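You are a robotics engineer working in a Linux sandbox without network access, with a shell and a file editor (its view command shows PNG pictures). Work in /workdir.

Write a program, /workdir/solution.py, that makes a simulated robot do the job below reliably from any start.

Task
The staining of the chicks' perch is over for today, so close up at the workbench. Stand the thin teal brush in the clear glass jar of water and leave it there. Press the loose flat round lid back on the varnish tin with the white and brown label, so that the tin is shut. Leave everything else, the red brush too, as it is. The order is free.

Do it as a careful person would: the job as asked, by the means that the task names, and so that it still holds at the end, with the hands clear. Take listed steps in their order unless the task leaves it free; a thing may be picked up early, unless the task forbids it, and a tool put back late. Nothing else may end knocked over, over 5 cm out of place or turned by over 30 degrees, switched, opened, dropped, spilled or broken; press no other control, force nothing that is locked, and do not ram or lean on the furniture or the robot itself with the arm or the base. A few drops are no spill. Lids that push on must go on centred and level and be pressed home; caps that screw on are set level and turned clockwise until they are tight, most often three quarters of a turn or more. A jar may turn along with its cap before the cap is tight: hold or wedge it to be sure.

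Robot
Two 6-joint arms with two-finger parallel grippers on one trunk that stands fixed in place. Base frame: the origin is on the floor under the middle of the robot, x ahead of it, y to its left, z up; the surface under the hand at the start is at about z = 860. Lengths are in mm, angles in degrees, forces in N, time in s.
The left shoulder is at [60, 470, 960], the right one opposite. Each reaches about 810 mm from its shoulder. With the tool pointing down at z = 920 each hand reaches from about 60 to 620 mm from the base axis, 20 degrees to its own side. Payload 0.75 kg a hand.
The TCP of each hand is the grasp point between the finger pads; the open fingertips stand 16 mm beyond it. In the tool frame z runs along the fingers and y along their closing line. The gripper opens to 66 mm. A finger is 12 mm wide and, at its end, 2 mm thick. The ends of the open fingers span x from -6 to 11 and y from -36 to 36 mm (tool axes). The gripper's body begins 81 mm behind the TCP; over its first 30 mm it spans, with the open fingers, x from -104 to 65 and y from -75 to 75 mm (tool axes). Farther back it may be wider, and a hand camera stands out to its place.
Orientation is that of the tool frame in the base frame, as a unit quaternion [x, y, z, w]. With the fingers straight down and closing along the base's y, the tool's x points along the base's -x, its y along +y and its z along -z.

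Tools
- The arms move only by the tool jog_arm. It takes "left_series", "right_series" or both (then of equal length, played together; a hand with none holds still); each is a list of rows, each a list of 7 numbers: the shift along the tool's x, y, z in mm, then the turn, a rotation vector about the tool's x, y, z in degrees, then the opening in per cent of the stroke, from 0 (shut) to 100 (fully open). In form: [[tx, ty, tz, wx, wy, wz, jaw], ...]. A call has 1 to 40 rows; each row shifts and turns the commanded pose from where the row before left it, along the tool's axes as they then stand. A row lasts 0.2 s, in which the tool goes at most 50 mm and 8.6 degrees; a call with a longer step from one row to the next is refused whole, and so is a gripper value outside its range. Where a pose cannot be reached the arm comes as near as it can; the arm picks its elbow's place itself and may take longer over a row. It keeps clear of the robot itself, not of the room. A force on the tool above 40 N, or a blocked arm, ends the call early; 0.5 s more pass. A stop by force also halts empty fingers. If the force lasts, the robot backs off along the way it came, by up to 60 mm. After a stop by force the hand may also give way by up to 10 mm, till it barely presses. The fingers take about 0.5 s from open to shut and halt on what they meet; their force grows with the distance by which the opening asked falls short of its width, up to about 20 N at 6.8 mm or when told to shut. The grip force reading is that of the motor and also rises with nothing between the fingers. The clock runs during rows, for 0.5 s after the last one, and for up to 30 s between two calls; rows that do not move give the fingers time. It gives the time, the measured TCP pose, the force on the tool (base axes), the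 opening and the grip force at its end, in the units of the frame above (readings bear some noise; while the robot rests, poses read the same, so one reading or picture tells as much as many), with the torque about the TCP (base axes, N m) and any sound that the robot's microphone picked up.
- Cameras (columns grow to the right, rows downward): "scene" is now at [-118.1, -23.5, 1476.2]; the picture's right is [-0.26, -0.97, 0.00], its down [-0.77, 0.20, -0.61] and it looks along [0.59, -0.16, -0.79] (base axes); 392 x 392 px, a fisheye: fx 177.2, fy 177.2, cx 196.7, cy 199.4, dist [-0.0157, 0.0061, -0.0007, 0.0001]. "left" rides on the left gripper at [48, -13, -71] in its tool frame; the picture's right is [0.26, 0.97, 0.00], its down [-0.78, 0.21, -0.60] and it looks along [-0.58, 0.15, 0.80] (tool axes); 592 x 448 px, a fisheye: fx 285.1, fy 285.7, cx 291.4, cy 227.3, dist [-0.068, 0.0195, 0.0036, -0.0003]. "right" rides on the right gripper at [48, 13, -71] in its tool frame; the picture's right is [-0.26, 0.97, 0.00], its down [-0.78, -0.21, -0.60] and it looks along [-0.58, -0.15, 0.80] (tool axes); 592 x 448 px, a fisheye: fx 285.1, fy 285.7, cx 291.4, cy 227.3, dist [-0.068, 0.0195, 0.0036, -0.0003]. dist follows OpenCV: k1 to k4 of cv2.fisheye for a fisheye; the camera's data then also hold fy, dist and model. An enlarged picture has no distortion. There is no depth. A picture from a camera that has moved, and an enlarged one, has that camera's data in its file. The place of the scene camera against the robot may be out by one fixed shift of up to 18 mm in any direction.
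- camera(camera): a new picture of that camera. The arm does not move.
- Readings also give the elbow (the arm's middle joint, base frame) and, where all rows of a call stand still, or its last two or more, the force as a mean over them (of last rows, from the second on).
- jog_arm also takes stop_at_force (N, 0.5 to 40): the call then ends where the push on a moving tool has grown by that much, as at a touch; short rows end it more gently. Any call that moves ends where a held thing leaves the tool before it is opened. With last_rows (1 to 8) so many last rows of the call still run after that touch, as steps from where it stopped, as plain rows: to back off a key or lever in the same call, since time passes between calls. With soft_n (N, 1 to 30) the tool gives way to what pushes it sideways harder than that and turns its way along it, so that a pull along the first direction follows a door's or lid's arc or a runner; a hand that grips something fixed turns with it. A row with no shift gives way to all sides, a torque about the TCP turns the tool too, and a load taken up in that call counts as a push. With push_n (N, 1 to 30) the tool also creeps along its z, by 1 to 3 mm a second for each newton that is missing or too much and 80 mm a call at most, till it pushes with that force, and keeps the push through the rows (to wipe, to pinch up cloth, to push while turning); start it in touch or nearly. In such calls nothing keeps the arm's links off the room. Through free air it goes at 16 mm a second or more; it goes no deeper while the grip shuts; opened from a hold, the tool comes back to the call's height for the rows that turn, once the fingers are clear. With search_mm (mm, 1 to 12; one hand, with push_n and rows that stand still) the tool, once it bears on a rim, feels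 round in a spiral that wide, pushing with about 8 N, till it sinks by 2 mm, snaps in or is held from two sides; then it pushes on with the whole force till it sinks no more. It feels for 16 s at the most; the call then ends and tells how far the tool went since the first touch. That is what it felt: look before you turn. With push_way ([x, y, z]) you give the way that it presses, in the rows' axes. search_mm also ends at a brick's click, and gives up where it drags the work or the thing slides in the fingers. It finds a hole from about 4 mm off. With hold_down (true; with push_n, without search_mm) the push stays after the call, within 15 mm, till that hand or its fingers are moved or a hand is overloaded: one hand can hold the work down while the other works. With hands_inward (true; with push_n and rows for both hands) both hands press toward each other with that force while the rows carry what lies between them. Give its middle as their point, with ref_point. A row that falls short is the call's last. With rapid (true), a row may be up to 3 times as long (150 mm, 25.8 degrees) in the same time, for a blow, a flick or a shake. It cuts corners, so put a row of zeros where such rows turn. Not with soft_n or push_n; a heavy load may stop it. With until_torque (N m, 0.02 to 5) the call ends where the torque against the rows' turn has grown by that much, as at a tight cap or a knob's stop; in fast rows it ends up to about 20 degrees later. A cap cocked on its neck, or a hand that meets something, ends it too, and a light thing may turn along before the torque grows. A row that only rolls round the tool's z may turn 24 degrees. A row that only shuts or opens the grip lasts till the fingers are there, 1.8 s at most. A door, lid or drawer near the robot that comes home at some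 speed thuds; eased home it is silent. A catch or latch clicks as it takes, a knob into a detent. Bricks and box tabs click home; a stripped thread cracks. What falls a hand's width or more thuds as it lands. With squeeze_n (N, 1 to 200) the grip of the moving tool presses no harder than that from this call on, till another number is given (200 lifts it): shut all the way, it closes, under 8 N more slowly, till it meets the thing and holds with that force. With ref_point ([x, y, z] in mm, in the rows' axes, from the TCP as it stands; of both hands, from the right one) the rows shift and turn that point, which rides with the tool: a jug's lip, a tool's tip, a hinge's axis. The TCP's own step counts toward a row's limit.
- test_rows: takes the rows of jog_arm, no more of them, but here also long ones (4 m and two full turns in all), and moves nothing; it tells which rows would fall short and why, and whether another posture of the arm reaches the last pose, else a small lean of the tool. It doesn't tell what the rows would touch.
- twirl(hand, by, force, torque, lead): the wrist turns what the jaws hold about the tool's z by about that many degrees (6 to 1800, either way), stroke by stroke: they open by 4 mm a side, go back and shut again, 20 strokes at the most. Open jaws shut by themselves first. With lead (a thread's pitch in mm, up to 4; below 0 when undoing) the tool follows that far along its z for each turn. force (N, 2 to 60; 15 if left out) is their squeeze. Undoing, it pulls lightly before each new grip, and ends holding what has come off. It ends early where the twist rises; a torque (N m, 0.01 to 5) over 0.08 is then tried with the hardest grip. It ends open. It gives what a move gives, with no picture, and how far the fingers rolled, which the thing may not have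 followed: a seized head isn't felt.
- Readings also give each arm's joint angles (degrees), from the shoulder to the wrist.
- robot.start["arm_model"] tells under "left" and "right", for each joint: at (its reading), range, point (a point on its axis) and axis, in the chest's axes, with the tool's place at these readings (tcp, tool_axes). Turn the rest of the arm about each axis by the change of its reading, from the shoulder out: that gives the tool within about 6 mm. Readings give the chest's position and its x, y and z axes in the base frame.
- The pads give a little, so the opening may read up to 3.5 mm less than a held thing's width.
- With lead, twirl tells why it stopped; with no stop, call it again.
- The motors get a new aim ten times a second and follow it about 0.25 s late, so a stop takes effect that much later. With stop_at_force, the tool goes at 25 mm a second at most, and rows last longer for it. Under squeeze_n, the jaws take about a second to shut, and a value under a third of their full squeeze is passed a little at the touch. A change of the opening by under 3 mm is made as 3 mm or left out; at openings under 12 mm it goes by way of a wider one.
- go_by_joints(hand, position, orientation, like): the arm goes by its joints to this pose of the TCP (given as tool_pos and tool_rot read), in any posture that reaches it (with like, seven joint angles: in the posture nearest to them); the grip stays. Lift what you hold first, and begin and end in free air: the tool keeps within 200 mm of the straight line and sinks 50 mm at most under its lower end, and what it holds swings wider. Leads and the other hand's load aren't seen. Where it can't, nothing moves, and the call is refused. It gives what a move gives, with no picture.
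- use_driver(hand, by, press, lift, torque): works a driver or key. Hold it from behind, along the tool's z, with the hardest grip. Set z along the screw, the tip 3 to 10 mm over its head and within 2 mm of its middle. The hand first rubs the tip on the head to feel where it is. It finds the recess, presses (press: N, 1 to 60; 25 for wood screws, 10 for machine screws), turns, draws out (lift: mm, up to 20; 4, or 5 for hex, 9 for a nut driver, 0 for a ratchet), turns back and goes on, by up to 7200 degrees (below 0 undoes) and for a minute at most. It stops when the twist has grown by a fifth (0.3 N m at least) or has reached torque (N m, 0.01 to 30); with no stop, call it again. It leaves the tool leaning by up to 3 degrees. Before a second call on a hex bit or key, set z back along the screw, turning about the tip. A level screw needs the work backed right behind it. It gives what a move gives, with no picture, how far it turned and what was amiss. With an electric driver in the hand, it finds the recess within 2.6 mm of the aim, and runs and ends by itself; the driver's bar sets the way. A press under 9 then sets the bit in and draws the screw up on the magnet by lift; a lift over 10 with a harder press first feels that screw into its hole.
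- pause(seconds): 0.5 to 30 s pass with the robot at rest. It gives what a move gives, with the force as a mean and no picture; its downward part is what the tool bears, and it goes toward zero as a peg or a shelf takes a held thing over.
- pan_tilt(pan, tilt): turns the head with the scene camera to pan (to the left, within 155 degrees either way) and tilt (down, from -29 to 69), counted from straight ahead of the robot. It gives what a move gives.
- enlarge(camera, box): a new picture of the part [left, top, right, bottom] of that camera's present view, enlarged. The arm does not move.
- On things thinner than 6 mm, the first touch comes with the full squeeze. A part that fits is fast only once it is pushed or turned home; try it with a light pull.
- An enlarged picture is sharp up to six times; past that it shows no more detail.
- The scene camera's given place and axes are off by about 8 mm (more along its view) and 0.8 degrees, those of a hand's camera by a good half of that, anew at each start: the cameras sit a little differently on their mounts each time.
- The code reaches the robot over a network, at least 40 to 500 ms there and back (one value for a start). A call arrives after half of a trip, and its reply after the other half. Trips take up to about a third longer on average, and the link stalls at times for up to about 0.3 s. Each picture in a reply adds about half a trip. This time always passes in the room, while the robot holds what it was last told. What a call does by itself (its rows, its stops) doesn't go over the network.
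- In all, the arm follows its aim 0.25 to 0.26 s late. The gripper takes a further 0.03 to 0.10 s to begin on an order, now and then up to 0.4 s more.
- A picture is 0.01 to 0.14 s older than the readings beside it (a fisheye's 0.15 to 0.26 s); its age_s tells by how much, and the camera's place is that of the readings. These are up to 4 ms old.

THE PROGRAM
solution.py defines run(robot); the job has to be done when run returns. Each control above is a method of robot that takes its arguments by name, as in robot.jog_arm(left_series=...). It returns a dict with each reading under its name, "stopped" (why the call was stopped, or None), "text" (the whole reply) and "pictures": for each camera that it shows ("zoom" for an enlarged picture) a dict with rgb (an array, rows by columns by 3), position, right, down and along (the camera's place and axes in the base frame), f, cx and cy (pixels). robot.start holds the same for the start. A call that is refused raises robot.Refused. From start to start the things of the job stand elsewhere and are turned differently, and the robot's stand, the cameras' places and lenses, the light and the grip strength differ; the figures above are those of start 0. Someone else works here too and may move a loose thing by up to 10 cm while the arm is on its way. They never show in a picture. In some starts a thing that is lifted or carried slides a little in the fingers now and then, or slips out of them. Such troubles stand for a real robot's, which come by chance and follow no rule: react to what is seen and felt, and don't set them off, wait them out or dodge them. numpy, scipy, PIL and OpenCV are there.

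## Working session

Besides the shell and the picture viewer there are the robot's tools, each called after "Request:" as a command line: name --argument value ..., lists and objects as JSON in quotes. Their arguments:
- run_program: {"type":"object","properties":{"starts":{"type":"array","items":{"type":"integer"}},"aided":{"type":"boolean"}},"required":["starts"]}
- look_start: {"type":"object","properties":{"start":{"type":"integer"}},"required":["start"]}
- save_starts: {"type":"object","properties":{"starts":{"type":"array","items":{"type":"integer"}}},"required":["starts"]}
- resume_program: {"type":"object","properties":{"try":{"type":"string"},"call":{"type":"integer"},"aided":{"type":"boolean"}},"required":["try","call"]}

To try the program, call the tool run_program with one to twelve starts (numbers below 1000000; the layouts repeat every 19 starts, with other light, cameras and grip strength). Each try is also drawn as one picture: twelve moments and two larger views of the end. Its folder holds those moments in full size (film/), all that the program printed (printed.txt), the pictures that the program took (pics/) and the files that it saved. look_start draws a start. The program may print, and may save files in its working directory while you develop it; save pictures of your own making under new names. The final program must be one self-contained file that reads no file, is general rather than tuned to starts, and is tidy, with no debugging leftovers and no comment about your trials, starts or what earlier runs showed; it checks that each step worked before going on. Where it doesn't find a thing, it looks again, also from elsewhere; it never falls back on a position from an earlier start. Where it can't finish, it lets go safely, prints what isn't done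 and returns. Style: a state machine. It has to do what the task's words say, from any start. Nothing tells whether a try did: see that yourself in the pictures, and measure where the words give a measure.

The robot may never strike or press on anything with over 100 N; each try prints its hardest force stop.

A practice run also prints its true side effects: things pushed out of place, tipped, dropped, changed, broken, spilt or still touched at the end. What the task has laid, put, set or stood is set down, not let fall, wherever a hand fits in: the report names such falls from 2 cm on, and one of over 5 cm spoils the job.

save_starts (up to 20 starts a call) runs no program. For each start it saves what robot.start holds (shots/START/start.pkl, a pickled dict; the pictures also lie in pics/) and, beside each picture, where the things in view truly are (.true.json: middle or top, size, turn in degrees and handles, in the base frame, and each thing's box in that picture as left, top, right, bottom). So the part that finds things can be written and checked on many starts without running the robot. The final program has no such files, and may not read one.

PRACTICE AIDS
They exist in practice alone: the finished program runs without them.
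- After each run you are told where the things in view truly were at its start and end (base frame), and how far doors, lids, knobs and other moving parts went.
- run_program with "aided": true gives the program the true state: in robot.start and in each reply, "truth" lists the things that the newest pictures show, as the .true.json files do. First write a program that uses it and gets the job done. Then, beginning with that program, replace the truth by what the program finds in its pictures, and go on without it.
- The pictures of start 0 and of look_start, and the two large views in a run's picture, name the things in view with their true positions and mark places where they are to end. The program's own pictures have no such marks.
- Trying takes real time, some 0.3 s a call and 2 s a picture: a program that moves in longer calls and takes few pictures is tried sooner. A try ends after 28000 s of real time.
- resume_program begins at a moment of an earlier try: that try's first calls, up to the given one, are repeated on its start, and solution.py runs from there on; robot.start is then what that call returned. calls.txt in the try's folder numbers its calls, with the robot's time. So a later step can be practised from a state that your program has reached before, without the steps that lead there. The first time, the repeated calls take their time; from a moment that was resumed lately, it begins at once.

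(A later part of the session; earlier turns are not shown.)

View /workdir/v/a.png

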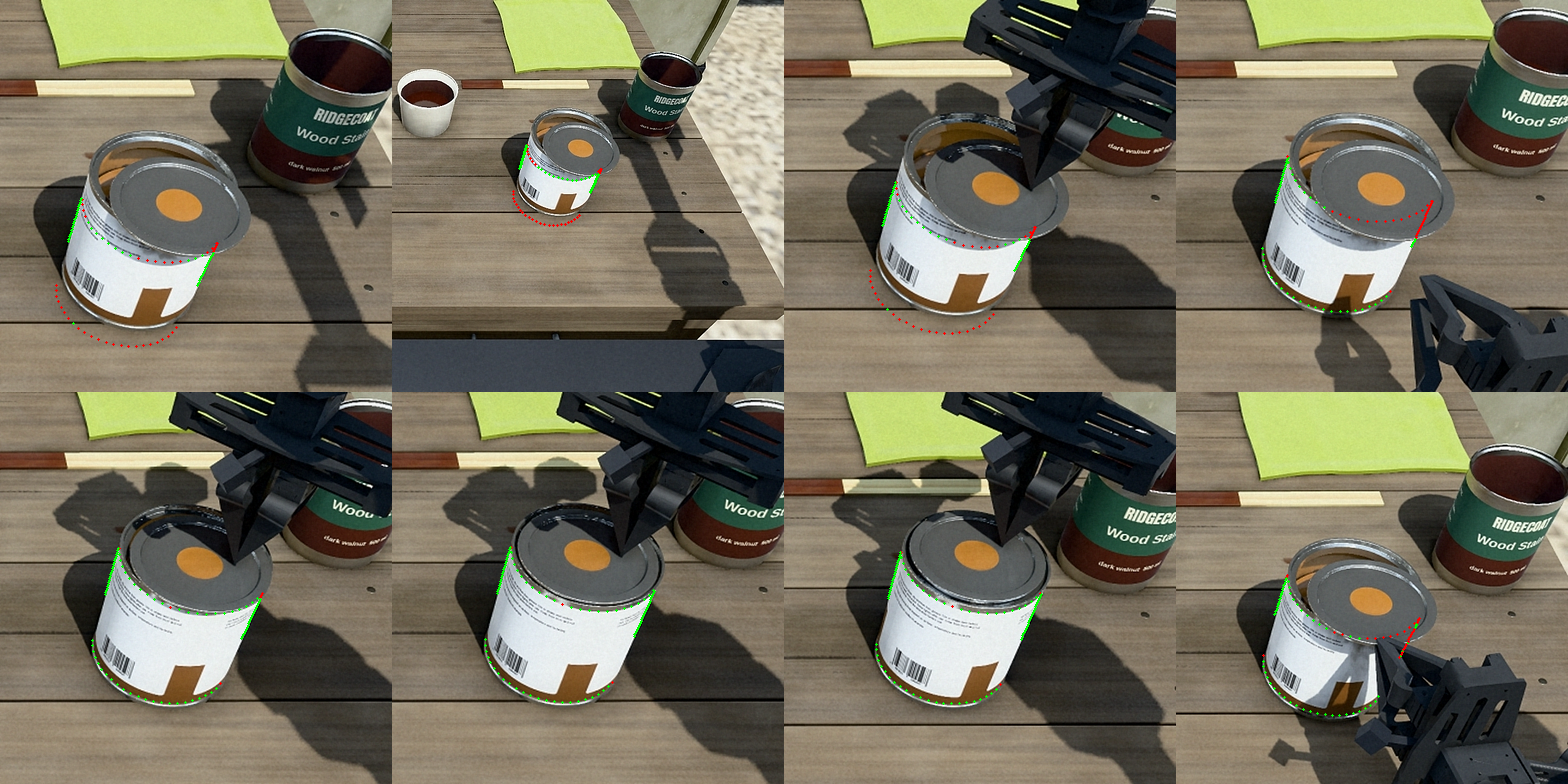

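```bash
cd /workdir && wc -l src/*.py && cat src/a_head.py src/b_view.py
```

```text
   85 src/a_head.py
  141 src/b_view.py
  206 src/c_find.py
  211 src/d_arm.py
  108 src/e_bench.py
  108 src/f_plan.py
  327 src/g_job.py
 1186 total
"""Close up at the workbench: stand the teal brush in the water jar and shut the varnish tin.

The brush is taken by its handle, turned bristles down and lowered into the jar.
The lid is wider than the grip, so it is slid over the bench's edge, pinched there,
laid on the tin, slid to the middle of the rim and pressed until it snaps.
Lengths are in mm and angles in degrees, in the robot's base frame.
"""
from collections import Counter, namedtuple
from enum import Enum
from itertools import product

import cv2
import numpy as np
from scipy.ndimage import median_filter
from scipy.optimize import least_squares
from scipy.spatial.transform import Rotation

BENCH = 860.0
UP = np.array([0.0, 0.0, 1.0])
AHEAD = np.array([1.0, 0.0, 0.0])

LID_RADIUS, LID_HEIGHT = 49.5, 3.5
DAB_RADIUS, DAB_HEIGHT = 16.1, 2.0          # the varnish dab in the middle of the lid
TIN_RADIUS, TIN_HEIGHT = 53.2, 117.0
OPENING_RADIUS, OPENING_DEPTH = 46.5, 4.0
LABEL_TOP, LABEL_BOTTOM = 5.8, 110.1        # below the tin's rim
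JAR_RADIUS, JAR_HEIGHT, JAR_FLOOR, MOUTH_RADIUS = 41.0, 110.0, 5.5, 34.0
WATER_RADIUS, WATER_HEIGHT = 38.4, 62.2
BRUSH_LENGTH, HANDLE_LENGTH, BRUSH_RADIUS = 199.0, 134.0, 5.0
TIN_TOP, JAR_TOP = BENCH + TIN_HEIGHT, BENCH + JAR_HEIGHT
FINGERTIP = np.array([3.5, 0.0, 16.0])      # the middle of the fingers' ends, in the tool frame


# ---------------------------------------------------------------- geometry

def turn(axis, degrees):
    """Rotation matrix about the x, y or z axis."""
    c, s = np.cos(np.radians(degrees)), np.sin(np.radians(degrees))
    return np.array({'x': [[1, 0, 0], [0, c, -s], [0, s, c]],
                     'y': [[c, 0, s], [0, 1, 0], [-s, 0, c]],
                     'z': [[c, -s, 0], [s, c, 0], [0, 0, 1]]}[axis], float)


def turn_by(vector):
    return Rotation.from_rotvec(vector, degrees=True).as_matrix()


def turn_vector(matrix):
    return Rotation.from_matrix(matrix).as_rotvec(degrees=True)


def unit(v):
    return v / (np.linalg.norm(v, axis=-1, keepdims=True) + 1e-12)


def flat(v):
    return np.asarray(v, float) * [1, 1, 0]


def at_height(point, z):
    return np.array([point[0], point[1], z], float)


def heading(v):
    return float(np.degrees(np.arctan2(v[1], v[0])))


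def spokes(degrees):
    """Level unit vectors with these headings."""
    a = np.radians(degrees)
    return np.stack([np.cos(a), np.sin(a), np.zeros_like(a)], -1)


def wrap(degrees):
    return (degrees + 180.0) % 360.0 - 180.0


def distance(a, b):
    return float(np.linalg.norm(np.asarray(a) - b, axis=-1).max())


def limited(v, length):
    return v * min(1.0, length / (np.linalg.norm(v) + 1e-9))


# ---------------------------------------------------------------- pictures

# Channels are weights on the logarithms of red, green and blue.
SHADE = (1 / 3, 1 / 3, 1 / 3)
WHITENESS = (0.0, 0.0, 1.0)
WARMTH = (1.0, 0.0, -1.0)                   # high on varnish, middling on wood, none on metal
COOLNESS = (-1.0, 0.0, 1.0)
TEAL = (-1.0, 0.5, 0.5)
GOLD = (0.0, 1.0, -1.0)

Outline = namedtuple('Outline', 'points along falls channel')


class View:
    """A picture with the place, axes and lens of its camera."""

    def __init__(self, picture):
        self.rgb = cv2.GaussianBlur(np.asarray(picture['rgb'], np.float32), (0, 0), 0.7) + 12.0
        self.position = np.array(picture['position'], float)
        self.axes = np.column_stack([picture[k] for k in ('right', 'down', 'along')]).astype(float)
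        self.focal = np.array([picture['f'], picture.get('fy', picture['f'])], float)
        self.middle = np.array([picture['cx'], picture['cy']], float)
        self.fisheye = picture['dist'] if picture.get('model') == 'fisheye' else None
        self.size = np.array(self.rgb.shape[1::-1])

    def project(self, points):
        local = (np.asarray(points, float) - self.position) @ self.axes
        if self.fisheye is None:
            gain = 1.0 / np.maximum(local[..., 2], 1e-3)
        else:
            radius = np.hypot(local[..., 0], local[..., 1]) + 1e-9
            angle = np.arctan2(radius, local[..., 2])
            gain = angle * np.polyval([*self.fisheye[::-1], 1.0], angle ** 2) / radius
        return self.middle + self.focal * local[..., :2] * gain[..., None]

    def rays(self, pixels):
        xy = (np.asarray(pixels, float) - self.middle) / self.focal
        return unit(np.concatenate([xy, np.ones_like(xy[..., :1])], -1)) @ self.axes.T

    def on_plane(self, pixels, z):
        """Where pixels of an enlarged picture lie on the level plane at height z."""
        rays = self.rays(pixels)
        return self.position + rays * ((z - self.position[2]) / np.minimum(rays[..., 2:], -0.05))

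    def levelled(self, point, z):
        """The point at height z that looks the same as the given one."""
        return self.on_plane(self.project(point), z)

    def read(self, image, points):
        """Values of an image of this view at a 2-D array of points; NaN outside it."""
        return lookup(image, self.project(points))

    def channel(self, weights):
        return np.log(self.rgb) @ np.asarray(weights, np.float32)


def lookup(image, pixels):
    pixels = np.clip(pixels, -10, 10000).astype(np.float32)
    return cv2.remap(np.asarray(image, np.float32), pixels[..., 0], pixels[..., 1], cv2.INTER_LINEAR,
                     borderMode=cv2.BORDER_CONSTANT, borderValue=(np.nan,) * 4)


def circle(centre, radius, degrees, channel, toward=None):
    """Outline of a level circle; the channel falls outward, or else toward the given way."""
    outward = spokes(degrees)
    falls = outward if toward is None else np.tile(toward, (len(degrees), 1))
    return Outline(centre + radius * outward, spokes(degrees + 90), falls, np.tile(channel, (len(degrees), 1)))


def segment(start, end, toward, count, channel):
    start, end = np.asarray(start, float), np.asarray(end, float)
    points = start + np.outer((np.arange(count) + 0.5) / count, end - start)
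    return Outline(points, *(np.tile(np.asarray(v, float), (count, 1)) for v in (unit(end - start), toward, channel)))


def joined(outlines):
    return Outline(*(np.concatenate(arrays) for arrays in zip(*outlines)))


def placed(outline, position, axes):
    return Outline(position + outline.points @ axes.T, outline.along @ axes.T, outline.falls @ axes.T, outline.channel)


def leaning(tilt):
    return turn('x', tilt[0]) @ turn('y', tilt[1])


def picture_normals(view, outline):
    pixels = view.project(outline.points)
    normals = unit(view.project(outline.points + 0.1 * outline.along) - pixels)[:, ::-1] * [1, -1]
    way = view.project(outline.points + 0.1 * outline.falls) - pixels
    return pixels, normals * np.sign(np.sum(normals * way, 1))[:, None]


def fit_outline(view, model, guess, spread, reaches, contrast):
    """Move a model until its outline lies on the picture's edges.

    model(x) gives the outline, spread is the doubt about each entry of the guess and
    reaches are the search widths in pixels, one for each round. Returns x and, for each
    point of the outline, whether an edge bears it out.
    """
    x = guess = np.asarray(guess, float)
    for reach in reaches:
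        outline = model(x)
        pixels, normals = picture_normals(view, outline)
        steps = np.arange(-np.ceil(reach) - 2, np.ceil(reach) + 2.01, 0.5)
        colours = lookup(view.rgb, pixels[:, None] + steps[None, :, None] * normals[:, None])
        colours = np.log(colours) if reach > 4 else colours / colours.mean(1, keepdims=True)
        profile = np.einsum('nsc,nc->ns', colours, outline.channel)
        fall = np.nan_to_num(profile[:, :-6] - profile[:, 6:])
        steps = steps[3:-3]
        best = 1 + np.argmax((fall * (1 - 0.4 * (steps / steps[-1]) ** 2))[:, 1:-1], 1)
        before, peak, after = (fall[np.arange(len(fall)), best + k] for k in (-1, 0, 1))
        fine = np.clip((after - before) / (2 * np.maximum(2 * peak - before - after, 1e-6)), -1, 1)
        edges = pixels + (steps[best] + 0.5 * fine)[:, None] * normals
        seen = peak > contrast

        def misses(y):
            return np.sum((view.project(model(y).points) - edges) * normals, 1)

        x = least_squares(lambda y: np.r_[misses(y)[seen], (y - guess) / spread], x,
                          loss='cauchy', f_scale=max(0.6, reach / 6), max_nfev=25).x
    return x, seen & (np.abs(misses(x)) < 1.5)


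def best_shift(view, outline, shifts, gap, cap):
    """The shift that lays the outline on the most edges, judged gap pixels to either side."""
    normals = gap * picture_normals(view, outline)[1]
    pixels = view.project(outline.points + shifts[:, None])
    colours = np.log(cv2.GaussianBlur(view.rgb, (0, 0), gap / 3))
    fall = np.einsum('snc,nc->sn', lookup(colours, pixels - normals) - lookup(colours, pixels + normals),
                     outline.channel)
    return shifts[np.argmax(np.clip(np.nan_to_num(fall), -cap / 3, cap).mean(1))]


def lattice(*ranges):
    """All points of a grid, given (start, stop, step) for each axis."""
    axes = [np.arange(start, stop + 1e-6, step) for start, stop, step in ranges]
    return np.stack(np.meshgrid(*axes, indexing='ij'), -1).reshape(-1, len(ranges))
```

```bash
cd /workdir && cat src/c_find.py
```

```text
# ---------------------------------------------------------------- finding things

def blobs(mask, least):
    """Pixel lists of the connected parts of a mask, the largest first."""
    _, labels, stats, _ = cv2.connectedComponentsWithStats(mask.astype(np.uint8))
    areas = stats[:, cv2.CC_STAT_AREA]
    large = [k for k in np.argsort(-areas) if k and areas[k] >= least]
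    return [np.argwhere(labels == k)[:, ::-1] for k in large[:15]]


def find_mount_error(view, position, axes, width):
    """Shift of a hand camera against its given place, in tool axes, from the open fingertips."""
    parts = []
    for side in (-1, 1):
        y = side * width / 2
        parts += [segment([5, y, 0], [-5, y, 0], [0, 0, -1], 12, SHADE),
                  segment([5, y + side * 1.4, 0], [10.2, y + side * 7.8, -20], [-1, 0, 0], 16, SHADE),
                  segment([-5, y, 0], [-10.4, y, -20], [1, 0, 0], 16, SHADE)]
    tips = joined(parts)

    def model(shift):
        return placed(tips, position + axes @ (FINGERTIP - shift), axes)

    shifts = lattice((-15, 15, 1), (-15, 15, 1), (-15, 15, 2.5)) @ view.axes.T
    guess = -best_shift(view, model(np.zeros(3)), shifts, 4, 0.3) @ axes
    shift, held = fit_outline(view, model, guess, 10.0, (6, 3), 0.1)
    return shift if held.mean() > 0.6 and held.reshape(2, -1).mean(1).min() > 0.4 else None


def fit_dab(view, guess):
    """Middle of the lid's dab, at the distance its size tells; None if it is no dab on bare metal."""
    degrees = np.arange(0.0, 360.0, 6.0)

    def ring(x, radius=DAB_RADIUS):
        return placed(circle(np.zeros(3), radius, degrees, WARMTH), x[:3], leaning(x[3:]))

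    reach = 0.3 * DAB_RADIUS * view.focal[0] / np.linalg.norm(guess - view.position)
    x, held = fit_outline(view, ring, [*guess, 0, 0], np.array([30, 30, 30, 3, 3]), (reach, reach / 2, 3), 0.2)
    warmth = view.read(view.channel(WARMTH), np.stack([ring(x, radius).points for radius in (10, 24, 30, 36)]))
    if held.mean() < 0.5 or np.mean(warmth[0] > 0.4) < 0.5 or np.mean(warmth[1:] < 0.35) < 0.6:
        return None
    return x[:3] if np.linalg.norm(x[3:]) < 20 else None


def find_lid(view, z=BENCH + 40):
    """Middle of the lid, which lies about level at about the height z, from its round orange dab; or None."""
    red, green = view.rgb[..., 0], view.rgb[..., 1]
    orange = (view.channel(WARMTH) > 0.7) & (red > 1.15 * green) & (red < 2.0 * green)
    for blob in blobs(cv2.morphologyEx(orange.astype(np.uint8), cv2.MORPH_OPEN, np.ones((5, 5))), 60):
        (x, y), radius = cv2.minEnclosingCircle(view.on_plane(blob, z)[:, :2].astype(np.float32))
        lid = fit_dab(view, np.array([x, y, z])) if 0.65 < radius / DAB_RADIUS < 1.5 else None
        if lid is not None and BENCH - 35 < lid[2] < z + 120:
            return lid
    return None


def facing(view, centre, radius):
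    """Heading from an upright cylinder to the camera, and half the arc that the camera sees."""
    toward = flat(view.position - centre)
    return heading(toward), np.degrees(np.arccos(min(0.9, radius / np.linalg.norm(toward))))


def scan(view, shape, z, gap, cap):
    """The place at height z, anywhere in the view, where an outline fits best."""
    middle = view.on_plane(view.size / 2, z)
    gap *= view.focal[0] / np.linalg.norm(middle - view.position)
    step = max(gap, view.size[0] / 150)
    places = view.on_plane(lattice((0, view.size[0], step), (0, view.size[1], step)), z)
    return middle + best_shift(view, placed(shape(view, middle), middle, np.eye(3)), places - middle, gap, cap)


def tin_outline(view, top):
    """The edges of the tin's label about the middle of its rim: top, both sides, bottom."""
    toward, half = facing(view, top, TIN_RADIUS)
    front = toward + np.linspace(-0.9, 0.9, 24) * half
    sides = [segment(TIN_RADIUS * out - 12 * UP, TIN_RADIUS * out - 64 * UP, out, 24, WHITENESS)
             for out in spokes(toward + np.array([-half, half]))]
    return joined([circle(-LABEL_TOP * UP, TIN_RADIUS, front, WHITENESS, UP), *sides,
                   circle(-LABEL_BOTTOM * UP, TIN_RADIUS, front, WARMTH, -UP)])


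def fit_tin(view):
    """Middle of the rim of the tin with the white and brown label, at the distance its size tells, or None."""
    x = np.r_[scan(view, tin_outline, TIN_TOP, 3.0, 0.5), 0, 0]
    scale = view.focal[0] / np.linalg.norm(x[:3] - view.position)
    for reaches in ((4 * scale, 2 * scale), (3, 2)):
        outline = tin_outline(view, x[:3])
        x, held = fit_outline(view, lambda y: placed(outline, y[:3], leaning(y[3:])), x,
                              np.array([20, 20, 20, 0.7, 0.7]), reaches, 0.12)
    parts = held.reshape(4, -1).mean(1)
    whole = parts.mean() > 0.55 and parts[3] > 0.3 and abs(x[2] - TIN_TOP) < 35
    return x[:3] if whole else None


def find_tin(view):
    """Middle of the varnish tin as it stands on the bench, or None."""
    top = fit_tin(view)
    return None if top is None else view.levelled(top, TIN_TOP) - TIN_HEIGHT / 2 * UP


def water_outline(view, foot):
    """The edges of the water in the jar, about the middle of the jar's foot."""
    toward, half = facing(view, foot, WATER_RADIUS)
    arc = np.linspace(-1, 1, 24)
    sides = [segment(WATER_RADIUS * out + JAR_FLOOR * UP, WATER_RADIUS * out + WATER_HEIGHT * UP, out, 8, COOLNESS)
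             for out in spokes(toward + np.array([-half, half]))]
    return joined([circle(JAR_FLOOR * UP, WATER_RADIUS, toward + arc * half, COOLNESS),
                   circle(WATER_HEIGHT * UP, WATER_RADIUS, toward + 180 + arc * (180 - half), COOLNESS), *sides])


def find_jar(view):
    """Middle of the water jar, or None."""
    foot = scan(view, water_outline, BENCH, 4.0, 0.2)
    scale = view.focal[0] / np.linalg.norm(foot - view.position)
    outline = water_outline(view, foot)

    def water(x):
        return placed(outline, at_height(x, BENCH), np.diag(x[[2, 2, 3]]))

    x, held = fit_outline(view, water, [*foot[:2], 1, 1], np.array([10, 10, 0.01, 0.03]), (4 * scale, 4, 3), 0.07)
    border = view.project(water(x).points)
    middle = border.mean(0)
    inside, outside = lookup(view.channel(COOLNESS), middle + np.multiply.outer([0.8, 1.3], border - middle))
    watery = held.mean() + np.mean(inside - outside > 0.12) > 1.33
    return at_height(x, BENCH + JAR_HEIGHT / 2) if watery else None


def teal_mask(view):
    return (view.channel(TEAL) > 0.65) & (np.abs(view.channel(GOLD) + 0.15) < 0.25)


def main_axis(points):
    """Middle of a cloud of points, its longest way, and each point's place along and across that way."""
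    middle = points.mean(0)
    ways = np.linalg.svd(points - middle, full_matrices=False)[2]
    return middle, ways[0], (points - middle) @ ways[0], (points - middle) @ ways[1]


def find_handles(view):
    """The two ends of each thin teal stick, taken to lie on the bench."""
    found = []
    for blob in blobs(cv2.morphologyEx(teal_mask(view).astype(np.uint8), cv2.MORPH_CLOSE, np.ones((5, 5))), 60):
        middle, way, along, across = main_axis(view.on_plane(blob, BENCH + BRUSH_RADIUS))
        if 35 < np.ptp(along) < 1.25 * HANDLE_LENGTH and across.std() < BRUSH_RADIUS:
            found.append((middle + along.min() * way, middle + along.max() * way))
    return found


def find_brush(view):
    """The two ends of the lying teal brush, that of the handle first, or None."""
    gold = view.channel(GOLD)
    for ends in find_handles(view):
        ways = unit(np.array([ends[0] - ends[1], ends[1] - ends[0]]))
        ferrule = []
        for end, way in zip(ends, ways):
            patch = end + lattice((6, 36, 1), (-6, 6, 1)) @ [way, np.cross(UP, way)]
            ferrule.append(np.nan_to_num(view.read(gold, patch.reshape(31, -1, 3)) - np.median(gold)).max(1).mean())
        k = np.argmax(ferrule)
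        if ferrule[k] > 0.2 + max(ferrule[1 - k], 0.05):
            return ends[k] + np.outer([-HANDLE_LENGTH, BRUSH_LENGTH - HANDLE_LENGTH], ways[k])
    return None


def find_held_brush(view, collar, way):
    """Tip and direction of the hanging brush, given where its handle should end and point; or None."""
    start, end = view.project([collar - HANDLE_LENGTH * way, collar])
    scale = view.focal[0] / np.linalg.norm(collar - view.position)
    across = unit(end - start)[::-1] * [1, -1]
    parts = [blob for blob in blobs(teal_mask(view), 25) if abs((blob.mean(0) - end) @ across) < 60 * scale]
    if not parts:
        return None
    middle, line, along, _ = main_axis(np.concatenate(parts).astype(float))
    if np.ptp(along) < 30 * scale:
        return None
    ends = sorted(middle + np.outer([along.min(), along.max()], line), key=lambda pixel: pixel @ (end - start))
    upper, lower = view.rays(ends)
    normal = unit(np.cross(upper, lower))
    way = unit(way - (way @ normal) * normal)
    collar = view.position + ((collar - view.position) @ lower) * lower
    return collar + (BRUSH_LENGTH - HANDLE_LENGTH - BRUSH_RADIUS) * way, way


def brush_in_jar(view, jar):
    """Whether a teal handle rises from the jar's floor over its rim."""
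    floor = lattice((-36, 36, 6), (-36, 36, 6), (0, 0, 1))
    tips = at_height(jar, BENCH + JAR_FLOOR) + floor[np.linalg.norm(floor, axis=1) < WATER_RADIUS, None]
    rests = at_height(jar, JAR_TOP) + (MOUTH_RADIUS - BRUSH_RADIUS) * spokes(np.arange(0.0, 360.0, 5.0))
    handles = tips[:, :, None] + unit(rests - tips)[:, :, None] * np.linspace(85, BRUSH_LENGTH - 10, 15)[:, None]
    teal = cv2.dilate(teal_mask(view).astype(np.uint8), np.ones((3, 3)))
    return np.nan_to_num(view.read(teal, handles.reshape(-1, 15, 3))).mean(1).max() > 0.7


def find_edge(view, lid):
    """The x of the bench's front edge before the lid, where the top gives way to the darker face, or None."""
    grid = at_height(lid, BENCH) + lattice((-260, 20, 1), (-240, 240, 4), (0, 0, 1)).reshape(281, -1, 3)
    shade = view.read(view.channel(SHADE), grid)
    seen = np.isfinite(shade[6:] - shade[:-6])
    shade = median_filter(np.nan_to_num(shade), (9, 1))
    rise = (shade[6:] - shade[:-6]) * seen
    steps = np.flatnonzero(np.clip(rise, -0.1, 0.2).sum(1) > 0.14 * np.maximum(seen.sum(1), 60))
    if not len(steps):
        return None
    near = np.arange(max(steps[-1] - 6, 0), steps[-1] + 1)
    return grid[3 + near[np.argmax(rise[near].mean(1))], 0, 0]
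```

```bash
cd /workdir && cat src/d_arm.py src/e_bench.py
```

```text
# ---------------------------------------------------------------- the arms

Pose = namedtuple('Pose', 'position axes')

JOINT_RANGE = np.array([[-170, -100, 6, -170, -100, -171], [170, 66, 172, 170, 121, 171]])
ELBOW = np.array([59.55, 0.0, 300.0])       # from the shoulder, with all joints at zero
FOREARM, HAND, WRIST_REACH, STROKE = 300.0, 200.0, 590.0, 66.0
TRAVEL_HEIGHT = TIN_TOP + 35
HAND_BOX = [140, 0, 440, 300]               # the part of a hand camera's picture around and beyond the fingertips


class Setback(Exception):
    """A step has not worked."""


def tool_axes(bearing, dip, roll=0.0):
    """Axes of a tool that points toward this heading and this far below the level."""
    return turn('z', bearing) @ turn('y', dip + 90) @ turn('z', roll)


def hand_boxes(opening):
    """Boxes in the tool frame that hold the hand, each as its two opposite corners."""
    y = opening / 2
    return np.array([[[-35, -35, -260], [35, 35, -110]],            # wrist
                     [[-114, -28, -155], [0, 28, -102]],            # block on the back of the hand
                     [[-26, -75, -116], [26, 75, -80]],             # rail of the fingers
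                     [[20, -30, -104], [66, 30, -66]],              # camera
                     [[-29, -y - 28, -80], [29, y + 28, -35]],      # fingers, from root to tip
                     [[-19, -y - 20, -35], [20, y + 20, -5]],
                     [[-6, -y - 6, -5], [11, y + 6, 16]]])


def clearance(pose, opening, points):
    """Least distance from the hand to the points."""
    local = ((points - pose.position) @ pose.axes)[:, None]
    boxes = hand_boxes(opening)
    return np.linalg.norm(local - np.clip(local, boxes[:, 0], boxes[:, 1]), axis=-1).min(initial=1000.0)


def cylinder(middle, radius, height):
    """Points on the wall and the top of an upright cylinder."""
    ring = spokes(np.arange(0.0, 360.0, 10.0))
    wall = [radius * ring + z * UP for z in np.linspace(-height / 2, height / 2, 8)]
    return middle + np.concatenate([*wall, radius / 2 * ring + height / 2 * UP])


class Rig:
    """The link to the robot, with its latest readings and the sounds it has heard."""

    def __init__(self, robot):
        self.robot = robot
        self.readings = dict(robot.start)
        self.heard = ''

    def call(self, tool, **arguments):
        try:
            reply = getattr(self.robot, tool)(**arguments)
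        except self.robot.Refused as refusal:
            raise Setback(f'{tool} was refused: {refusal}') from refusal
        self.readings.update(reply)
        self.heard += ' '.join(line for line in reply['text'].splitlines() if line.startswith('heard'))
        if reply.get('stopped'):
            raise Setback(f'{tool} was stopped: {reply["stopped"]}')
        return reply

    def enlarge(self, camera, box):
        return View(self.call('enlarge', camera=camera, box=[int(edge) for edge in box])['pictures']['zoom'])


class Arm:
    """One arm with its gripper and camera."""

    def __init__(self, rig, name):
        self.rig, self.name = rig, name
        self.side = 1 if name == 'left' else -1
        self.shoulder = np.array([60.0, 470.0 * self.side, 960.0])
        self.opening = STROKE
        self.mount_error = None
        self.offset = np.zeros(3)           # where the readings put a place, less where the scene camera does
        self.load = None                    # points of the held thing, in the tool frame

    @property
    def pose(self):
        readings = self.rig.readings
        return Pose(np.array(readings[f'{self.name}_tool_pos'], float),
                    Rotation.from_quat(readings[f'{self.name}_tool_rot']).as_matrix())

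    @property
    def joints(self):
        return np.delete(self.rig.readings[f'{self.name}_joint angles'], 2)

    @property
    def width(self):
        return self.rig.readings[f'{self.name}_width']

    def pose_at(self, joints):
        upper = turn('z', -self.side * joints[0]) @ turn('y', joints[1])
        fore = upper @ turn('y', joints[2])
        axes = fore @ turn('z', -self.side * joints[3]) @ turn('y', joints[4]) @ turn('z', -self.side * joints[5])
        return Pose(self.shoulder + upper @ ELBOW + FOREARM * fore[:, 2] + HAND * axes[:, 2], axes)

    def joints_at(self, pose, bend):
        """Joint angles for a pose with the wrist bent this way (1 or -1); None if it is out of easy reach."""
        wrist = pose.position - HAND * pose.axes[:, 2] - self.shoulder
        span, upper = np.linalg.norm(wrist), np.linalg.norm(ELBOW)
        if span > WRIST_REACH or np.linalg.norm(flat(wrist)) < 130:
            return None
        rise, shoulder, elbow, crank = np.degrees(np.arccos([
            wrist[2] / span, (upper ** 2 + span ** 2 - FOREARM ** 2) / (2 * upper * span),
            (span ** 2 - upper ** 2 - FOREARM ** 2) / (2 * upper * FOREARM), ELBOW[2] / upper]))
        hand = (turn('z', heading(wrist)) @ turn('y', rise - shoulder + elbow)).T @ pose.axes
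        joints = np.array([-self.side * heading(wrist), rise - shoulder - crank, elbow + crank,
                           -self.side * heading(bend * hand[:, 2]),
                           bend * np.degrees(np.arccos(np.clip(hand[2, 2], -1, 1))),
                           -self.side * heading(bend * hand[2] * [-1, 1, 0])])
        usable = np.all(JOINT_RANGE[0] < joints) and np.all(joints < JOINT_RANGE[1]) and abs(joints[4]) > 12
        return joints if usable else None

    def posture(self, poses):
        """Joint angles at the first pose from which the arm can go on through the others, or None."""
        paths = [[self.joints_at(pose, bend) for pose in poses] for bend in (1, -1)]
        smooth = [path[0] for path in paths if all(joints is not None for joints in path)
                  and np.abs(np.diff(path, axis=0)).max(initial=0) < 60]
        return min(smooth, key=lambda joints: np.abs(joints - self.joints).sum() + abs(joints[3]), default=None)

    def lowest(self, joints):
        """Height of the lowest point of the hand and its load."""
        points = [corner for box in hand_boxes(self.opening) for corner in product(*box.T)]
        points += [] if self.load is None else list(self.load)
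        pose = self.pose_at(joints)
        return pose.position[2] + (np.array(points) @ pose.axes[2]).min()

    def raised(self, joints):
        """This posture, lifted at the shoulder until the hand is above everything on the bench."""
        while self.lowest(joints) < TRAVEL_HEIGHT and joints[1] > JOINT_RANGE[0, 1]:
            joints = joints - [0, 1, 0, 0, 0, 0]
        return joints

    def route(self, start, end):
        """Postures from one raised posture to another between which the hand stays high."""
        swing = np.abs(end - start)[:5].max()
        high = min(self.lowest(joints) for joints in np.linspace(start, end, 12)) > TRAVEL_HEIGHT - 10
        if np.abs(end - start).max() < 10 or (swing < 70 and high):
            return [end]
        middle = self.raised((start + end) / 2)
        return self.route(start, middle) + self.route(middle, end)

    def travel(self, poses):
        """Go over the things on the bench to the first pose, in a posture that suits the others too."""
        goal = self.posture(poses)
        if goal is None:
            raise Setback(f'the {self.name} arm cannot reach there')
        start = self.raised(self.joints)
        for joints in [start, *self.route(start, self.raised(goal)), goal]:
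            if np.abs(joints - self.joints).max() > 2:
                position, axes = self.pose_at(joints)
                self.rig.call('go_by_joints', hand=self.name, position=position.tolist(),
                              orientation=Rotation.from_matrix(axes).as_quat().tolist(),
                              like=np.insert(joints, 2, 0.0).tolist())
                self.check_hold()

    def park(self):
        self.travel([Pose(self.shoulder + [240, 0, 200], tool_axes(0, 90))])
        self.open(STROKE)
        if self.mount_error is None:
            self.jog()
            self.look()

    def jog(self, shift=(0.0, 0.0, 0.0), spin=(0.0, 0.0, 0.0), step=20.0, rest=2, **options):
        """Shift the aim along the base's axes and turn it about the tool's, by up to step mm a row."""
        count = int(np.clip(np.ceil(max(np.linalg.norm(shift) / step, np.linalg.norm(spin) / 5)), 1, 40 - rest))
        shift, spin, axes = np.divide(shift, count), np.divide(spin, count), self.pose.axes
        rows = [[*(shift @ axes @ turn_by(k * spin)), *spin] for k in range(count)] + [[0.0] * 6] * rest
        series = [[*map(float, row), 100 * self.opening / STROKE] for row in rows]
        self.rig.call('jog_arm', **{f'{self.name}_series': series}, **options)
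        self.check_hold()

    def reach(self, goal, step=15.0, within=2.0, rounds=4):
        """Go straight to a pose, and make up for what the soft joints leave of the way."""
        for _ in range(rounds):
            position, axes = self.pose
            self.jog(goal.position - position, turn_vector(axes.T @ goal.axes), step)
            if distance(self.pose.position, goal.position) < within:
                return

    def press(self, force, shift=(0.0, 0.0, 0.0), rest=3):
        """Bear down with this force while shifting sideways."""
        self.jog(shift, step=4.0, rest=rest, push_n=force, push_way=(-UP @ self.pose.axes).tolist())

    def open(self, opening):
        self.load = None
        if opening != self.opening:
            self.opening = opening
            self.jog(rest=3)

    def check_hold(self):
        if self.load is not None and self.width < 0.8:
            self.load = None
            raise Setback(f'the {self.name} hand is empty')

    def look(self):
        """A view from the hand's camera, put right by what it shows of the open fingertips."""
        view = self.rig.enlarge(self.name, HAND_BOX)
        position, axes = self.pose
        if self.mount_error is None and self.width > 30:
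            self.mount_error = find_mount_error(view, position, axes, self.width)
        if self.mount_error is not None:
            view.position += axes @ self.mount_error
        return view


# ---------------------------------------------------------------- what is on the bench

CLOSE, MEDIUM, WIDE = 30, 42, 54            # half widths of enlargements, in pixels of the scene picture
FINDERS = {'tin': find_tin, 'jar': find_jar, 'lid': find_lid, 'brush': find_brush}


def middle_of(thing):
    return np.reshape(thing, (-1, 3)).mean(0)


class Bench:
    """Where the scene camera last saw the tin, the jar, the lid and the brush."""

    def __init__(self, rig, arms):
        self.rig, self.arms = rig, arms
        self.things = dict.fromkeys(FINDERS)
        self.pan = self.overview = self.height_error = None

    def __getitem__(self, name):
        if self.things[name] is None:
            raise Setback(f'the {name} is not to be seen')
        return self.things[name]

    def turn_head(self, pan):
        if pan != self.pan:
            self.rig.call('pan_tilt', pan=pan, tilt=50)
            self.rig.call('pause', seconds=0.5)
            self.pan, self.overview = pan, View(self.rig.call('camera', camera='scene')['pictures']['scene'])

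    def view(self, point, half=CLOSE):
        middle = np.clip(self.overview.project(point), half, self.overview.size - half).round()
        view = self.rig.enlarge('scene', [*(middle - half), *(middle + half)])
        view.position[2] -= self.height_error or 0.0
        return view

    def sweep(self):
        for y in (30, -250, 310):
            yield self.view(np.array([380.0, y, BENCH + 20]), WIDE)

    def other_views(self):
        """Views with the head turned, then from the hands."""
        for pan in (35, -35):
            self.turn_head(pan)
            yield from self.sweep()
        for arm in self.arms:
            views = []
            for y in (330, 90):
                arm.travel([Pose(np.array([300.0, arm.side * y, 1120.0]), tool_axes(0, 80))])
                views.append(arm.look())
                views[-1].position -= arm.offset
            arm.park()
            yield from views

    def search(self, name, views):
        """Find a thing in one of the views, and then closely if the scene camera can."""
        for view in views:
            rough = FINDERS[name](view)
            if rough is not None:
                close = FINDERS[name](self.view(middle_of(rough)))
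                return rough if close is None else close
        return None

    def track(self, name):
        """Where a thing is now; it is sought first where it was."""
        last = self.things[name]
        found = None if last is None else FINDERS[name](self.view(middle_of(last)))
        return found if found is not None and distance(found, last) < 20 else self.search(name, self.sweep())

    def locate(self, name):
        """Find a thing afresh while the arms are parked, from elsewhere too if need be."""
        self.turn_head(0)
        found = self.track(name)
        if found is None:
            found = self.search(name, self.other_views())
            self.turn_head(0)
        self.things[name] = found
        return found is not None

    def gauge_camera(self):
        """Learn from the tin's known height how much too high the scene camera's given place is."""
        if self.height_error is None and self.locate('tin'):
            top = fit_tin(self.view(self['tin']))
            self.height_error = None if top is None else top[2] - TIN_TOP

    def moved(self, *names):
        """Look at these things again, and tell whether one of them has been moved."""
        shifts = [0.0]
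        for name in names:
            found = None if self.things[name] is None else self.track(name)
            if found is not None:
                shifts.append(distance(found, self.things[name]))
                self.things[name] = found
        return max(shifts) > 12

    def walls(self, *names):
        """Points on the jar or the tin, for keeping clear of them."""
        sizes = {'jar': (JAR_RADIUS, JAR_HEIGHT), 'tin': (TIN_RADIUS, TIN_HEIGHT)}
        seen = [cylinder(self.things[name], *sizes[name]) for name in names if self.things[name] is not None]
        return np.concatenate([np.zeros((0, 3)), *seen])

    def sight_line(self, point):
        """Points from a place toward the scene camera, for keeping the hand out of the picture."""
        return point + np.outer(np.arange(0.0, 300.0, 6.0), unit(self.overview.position - point))

    def bearing(self, point):
        return heading(point - self.overview.position)
```

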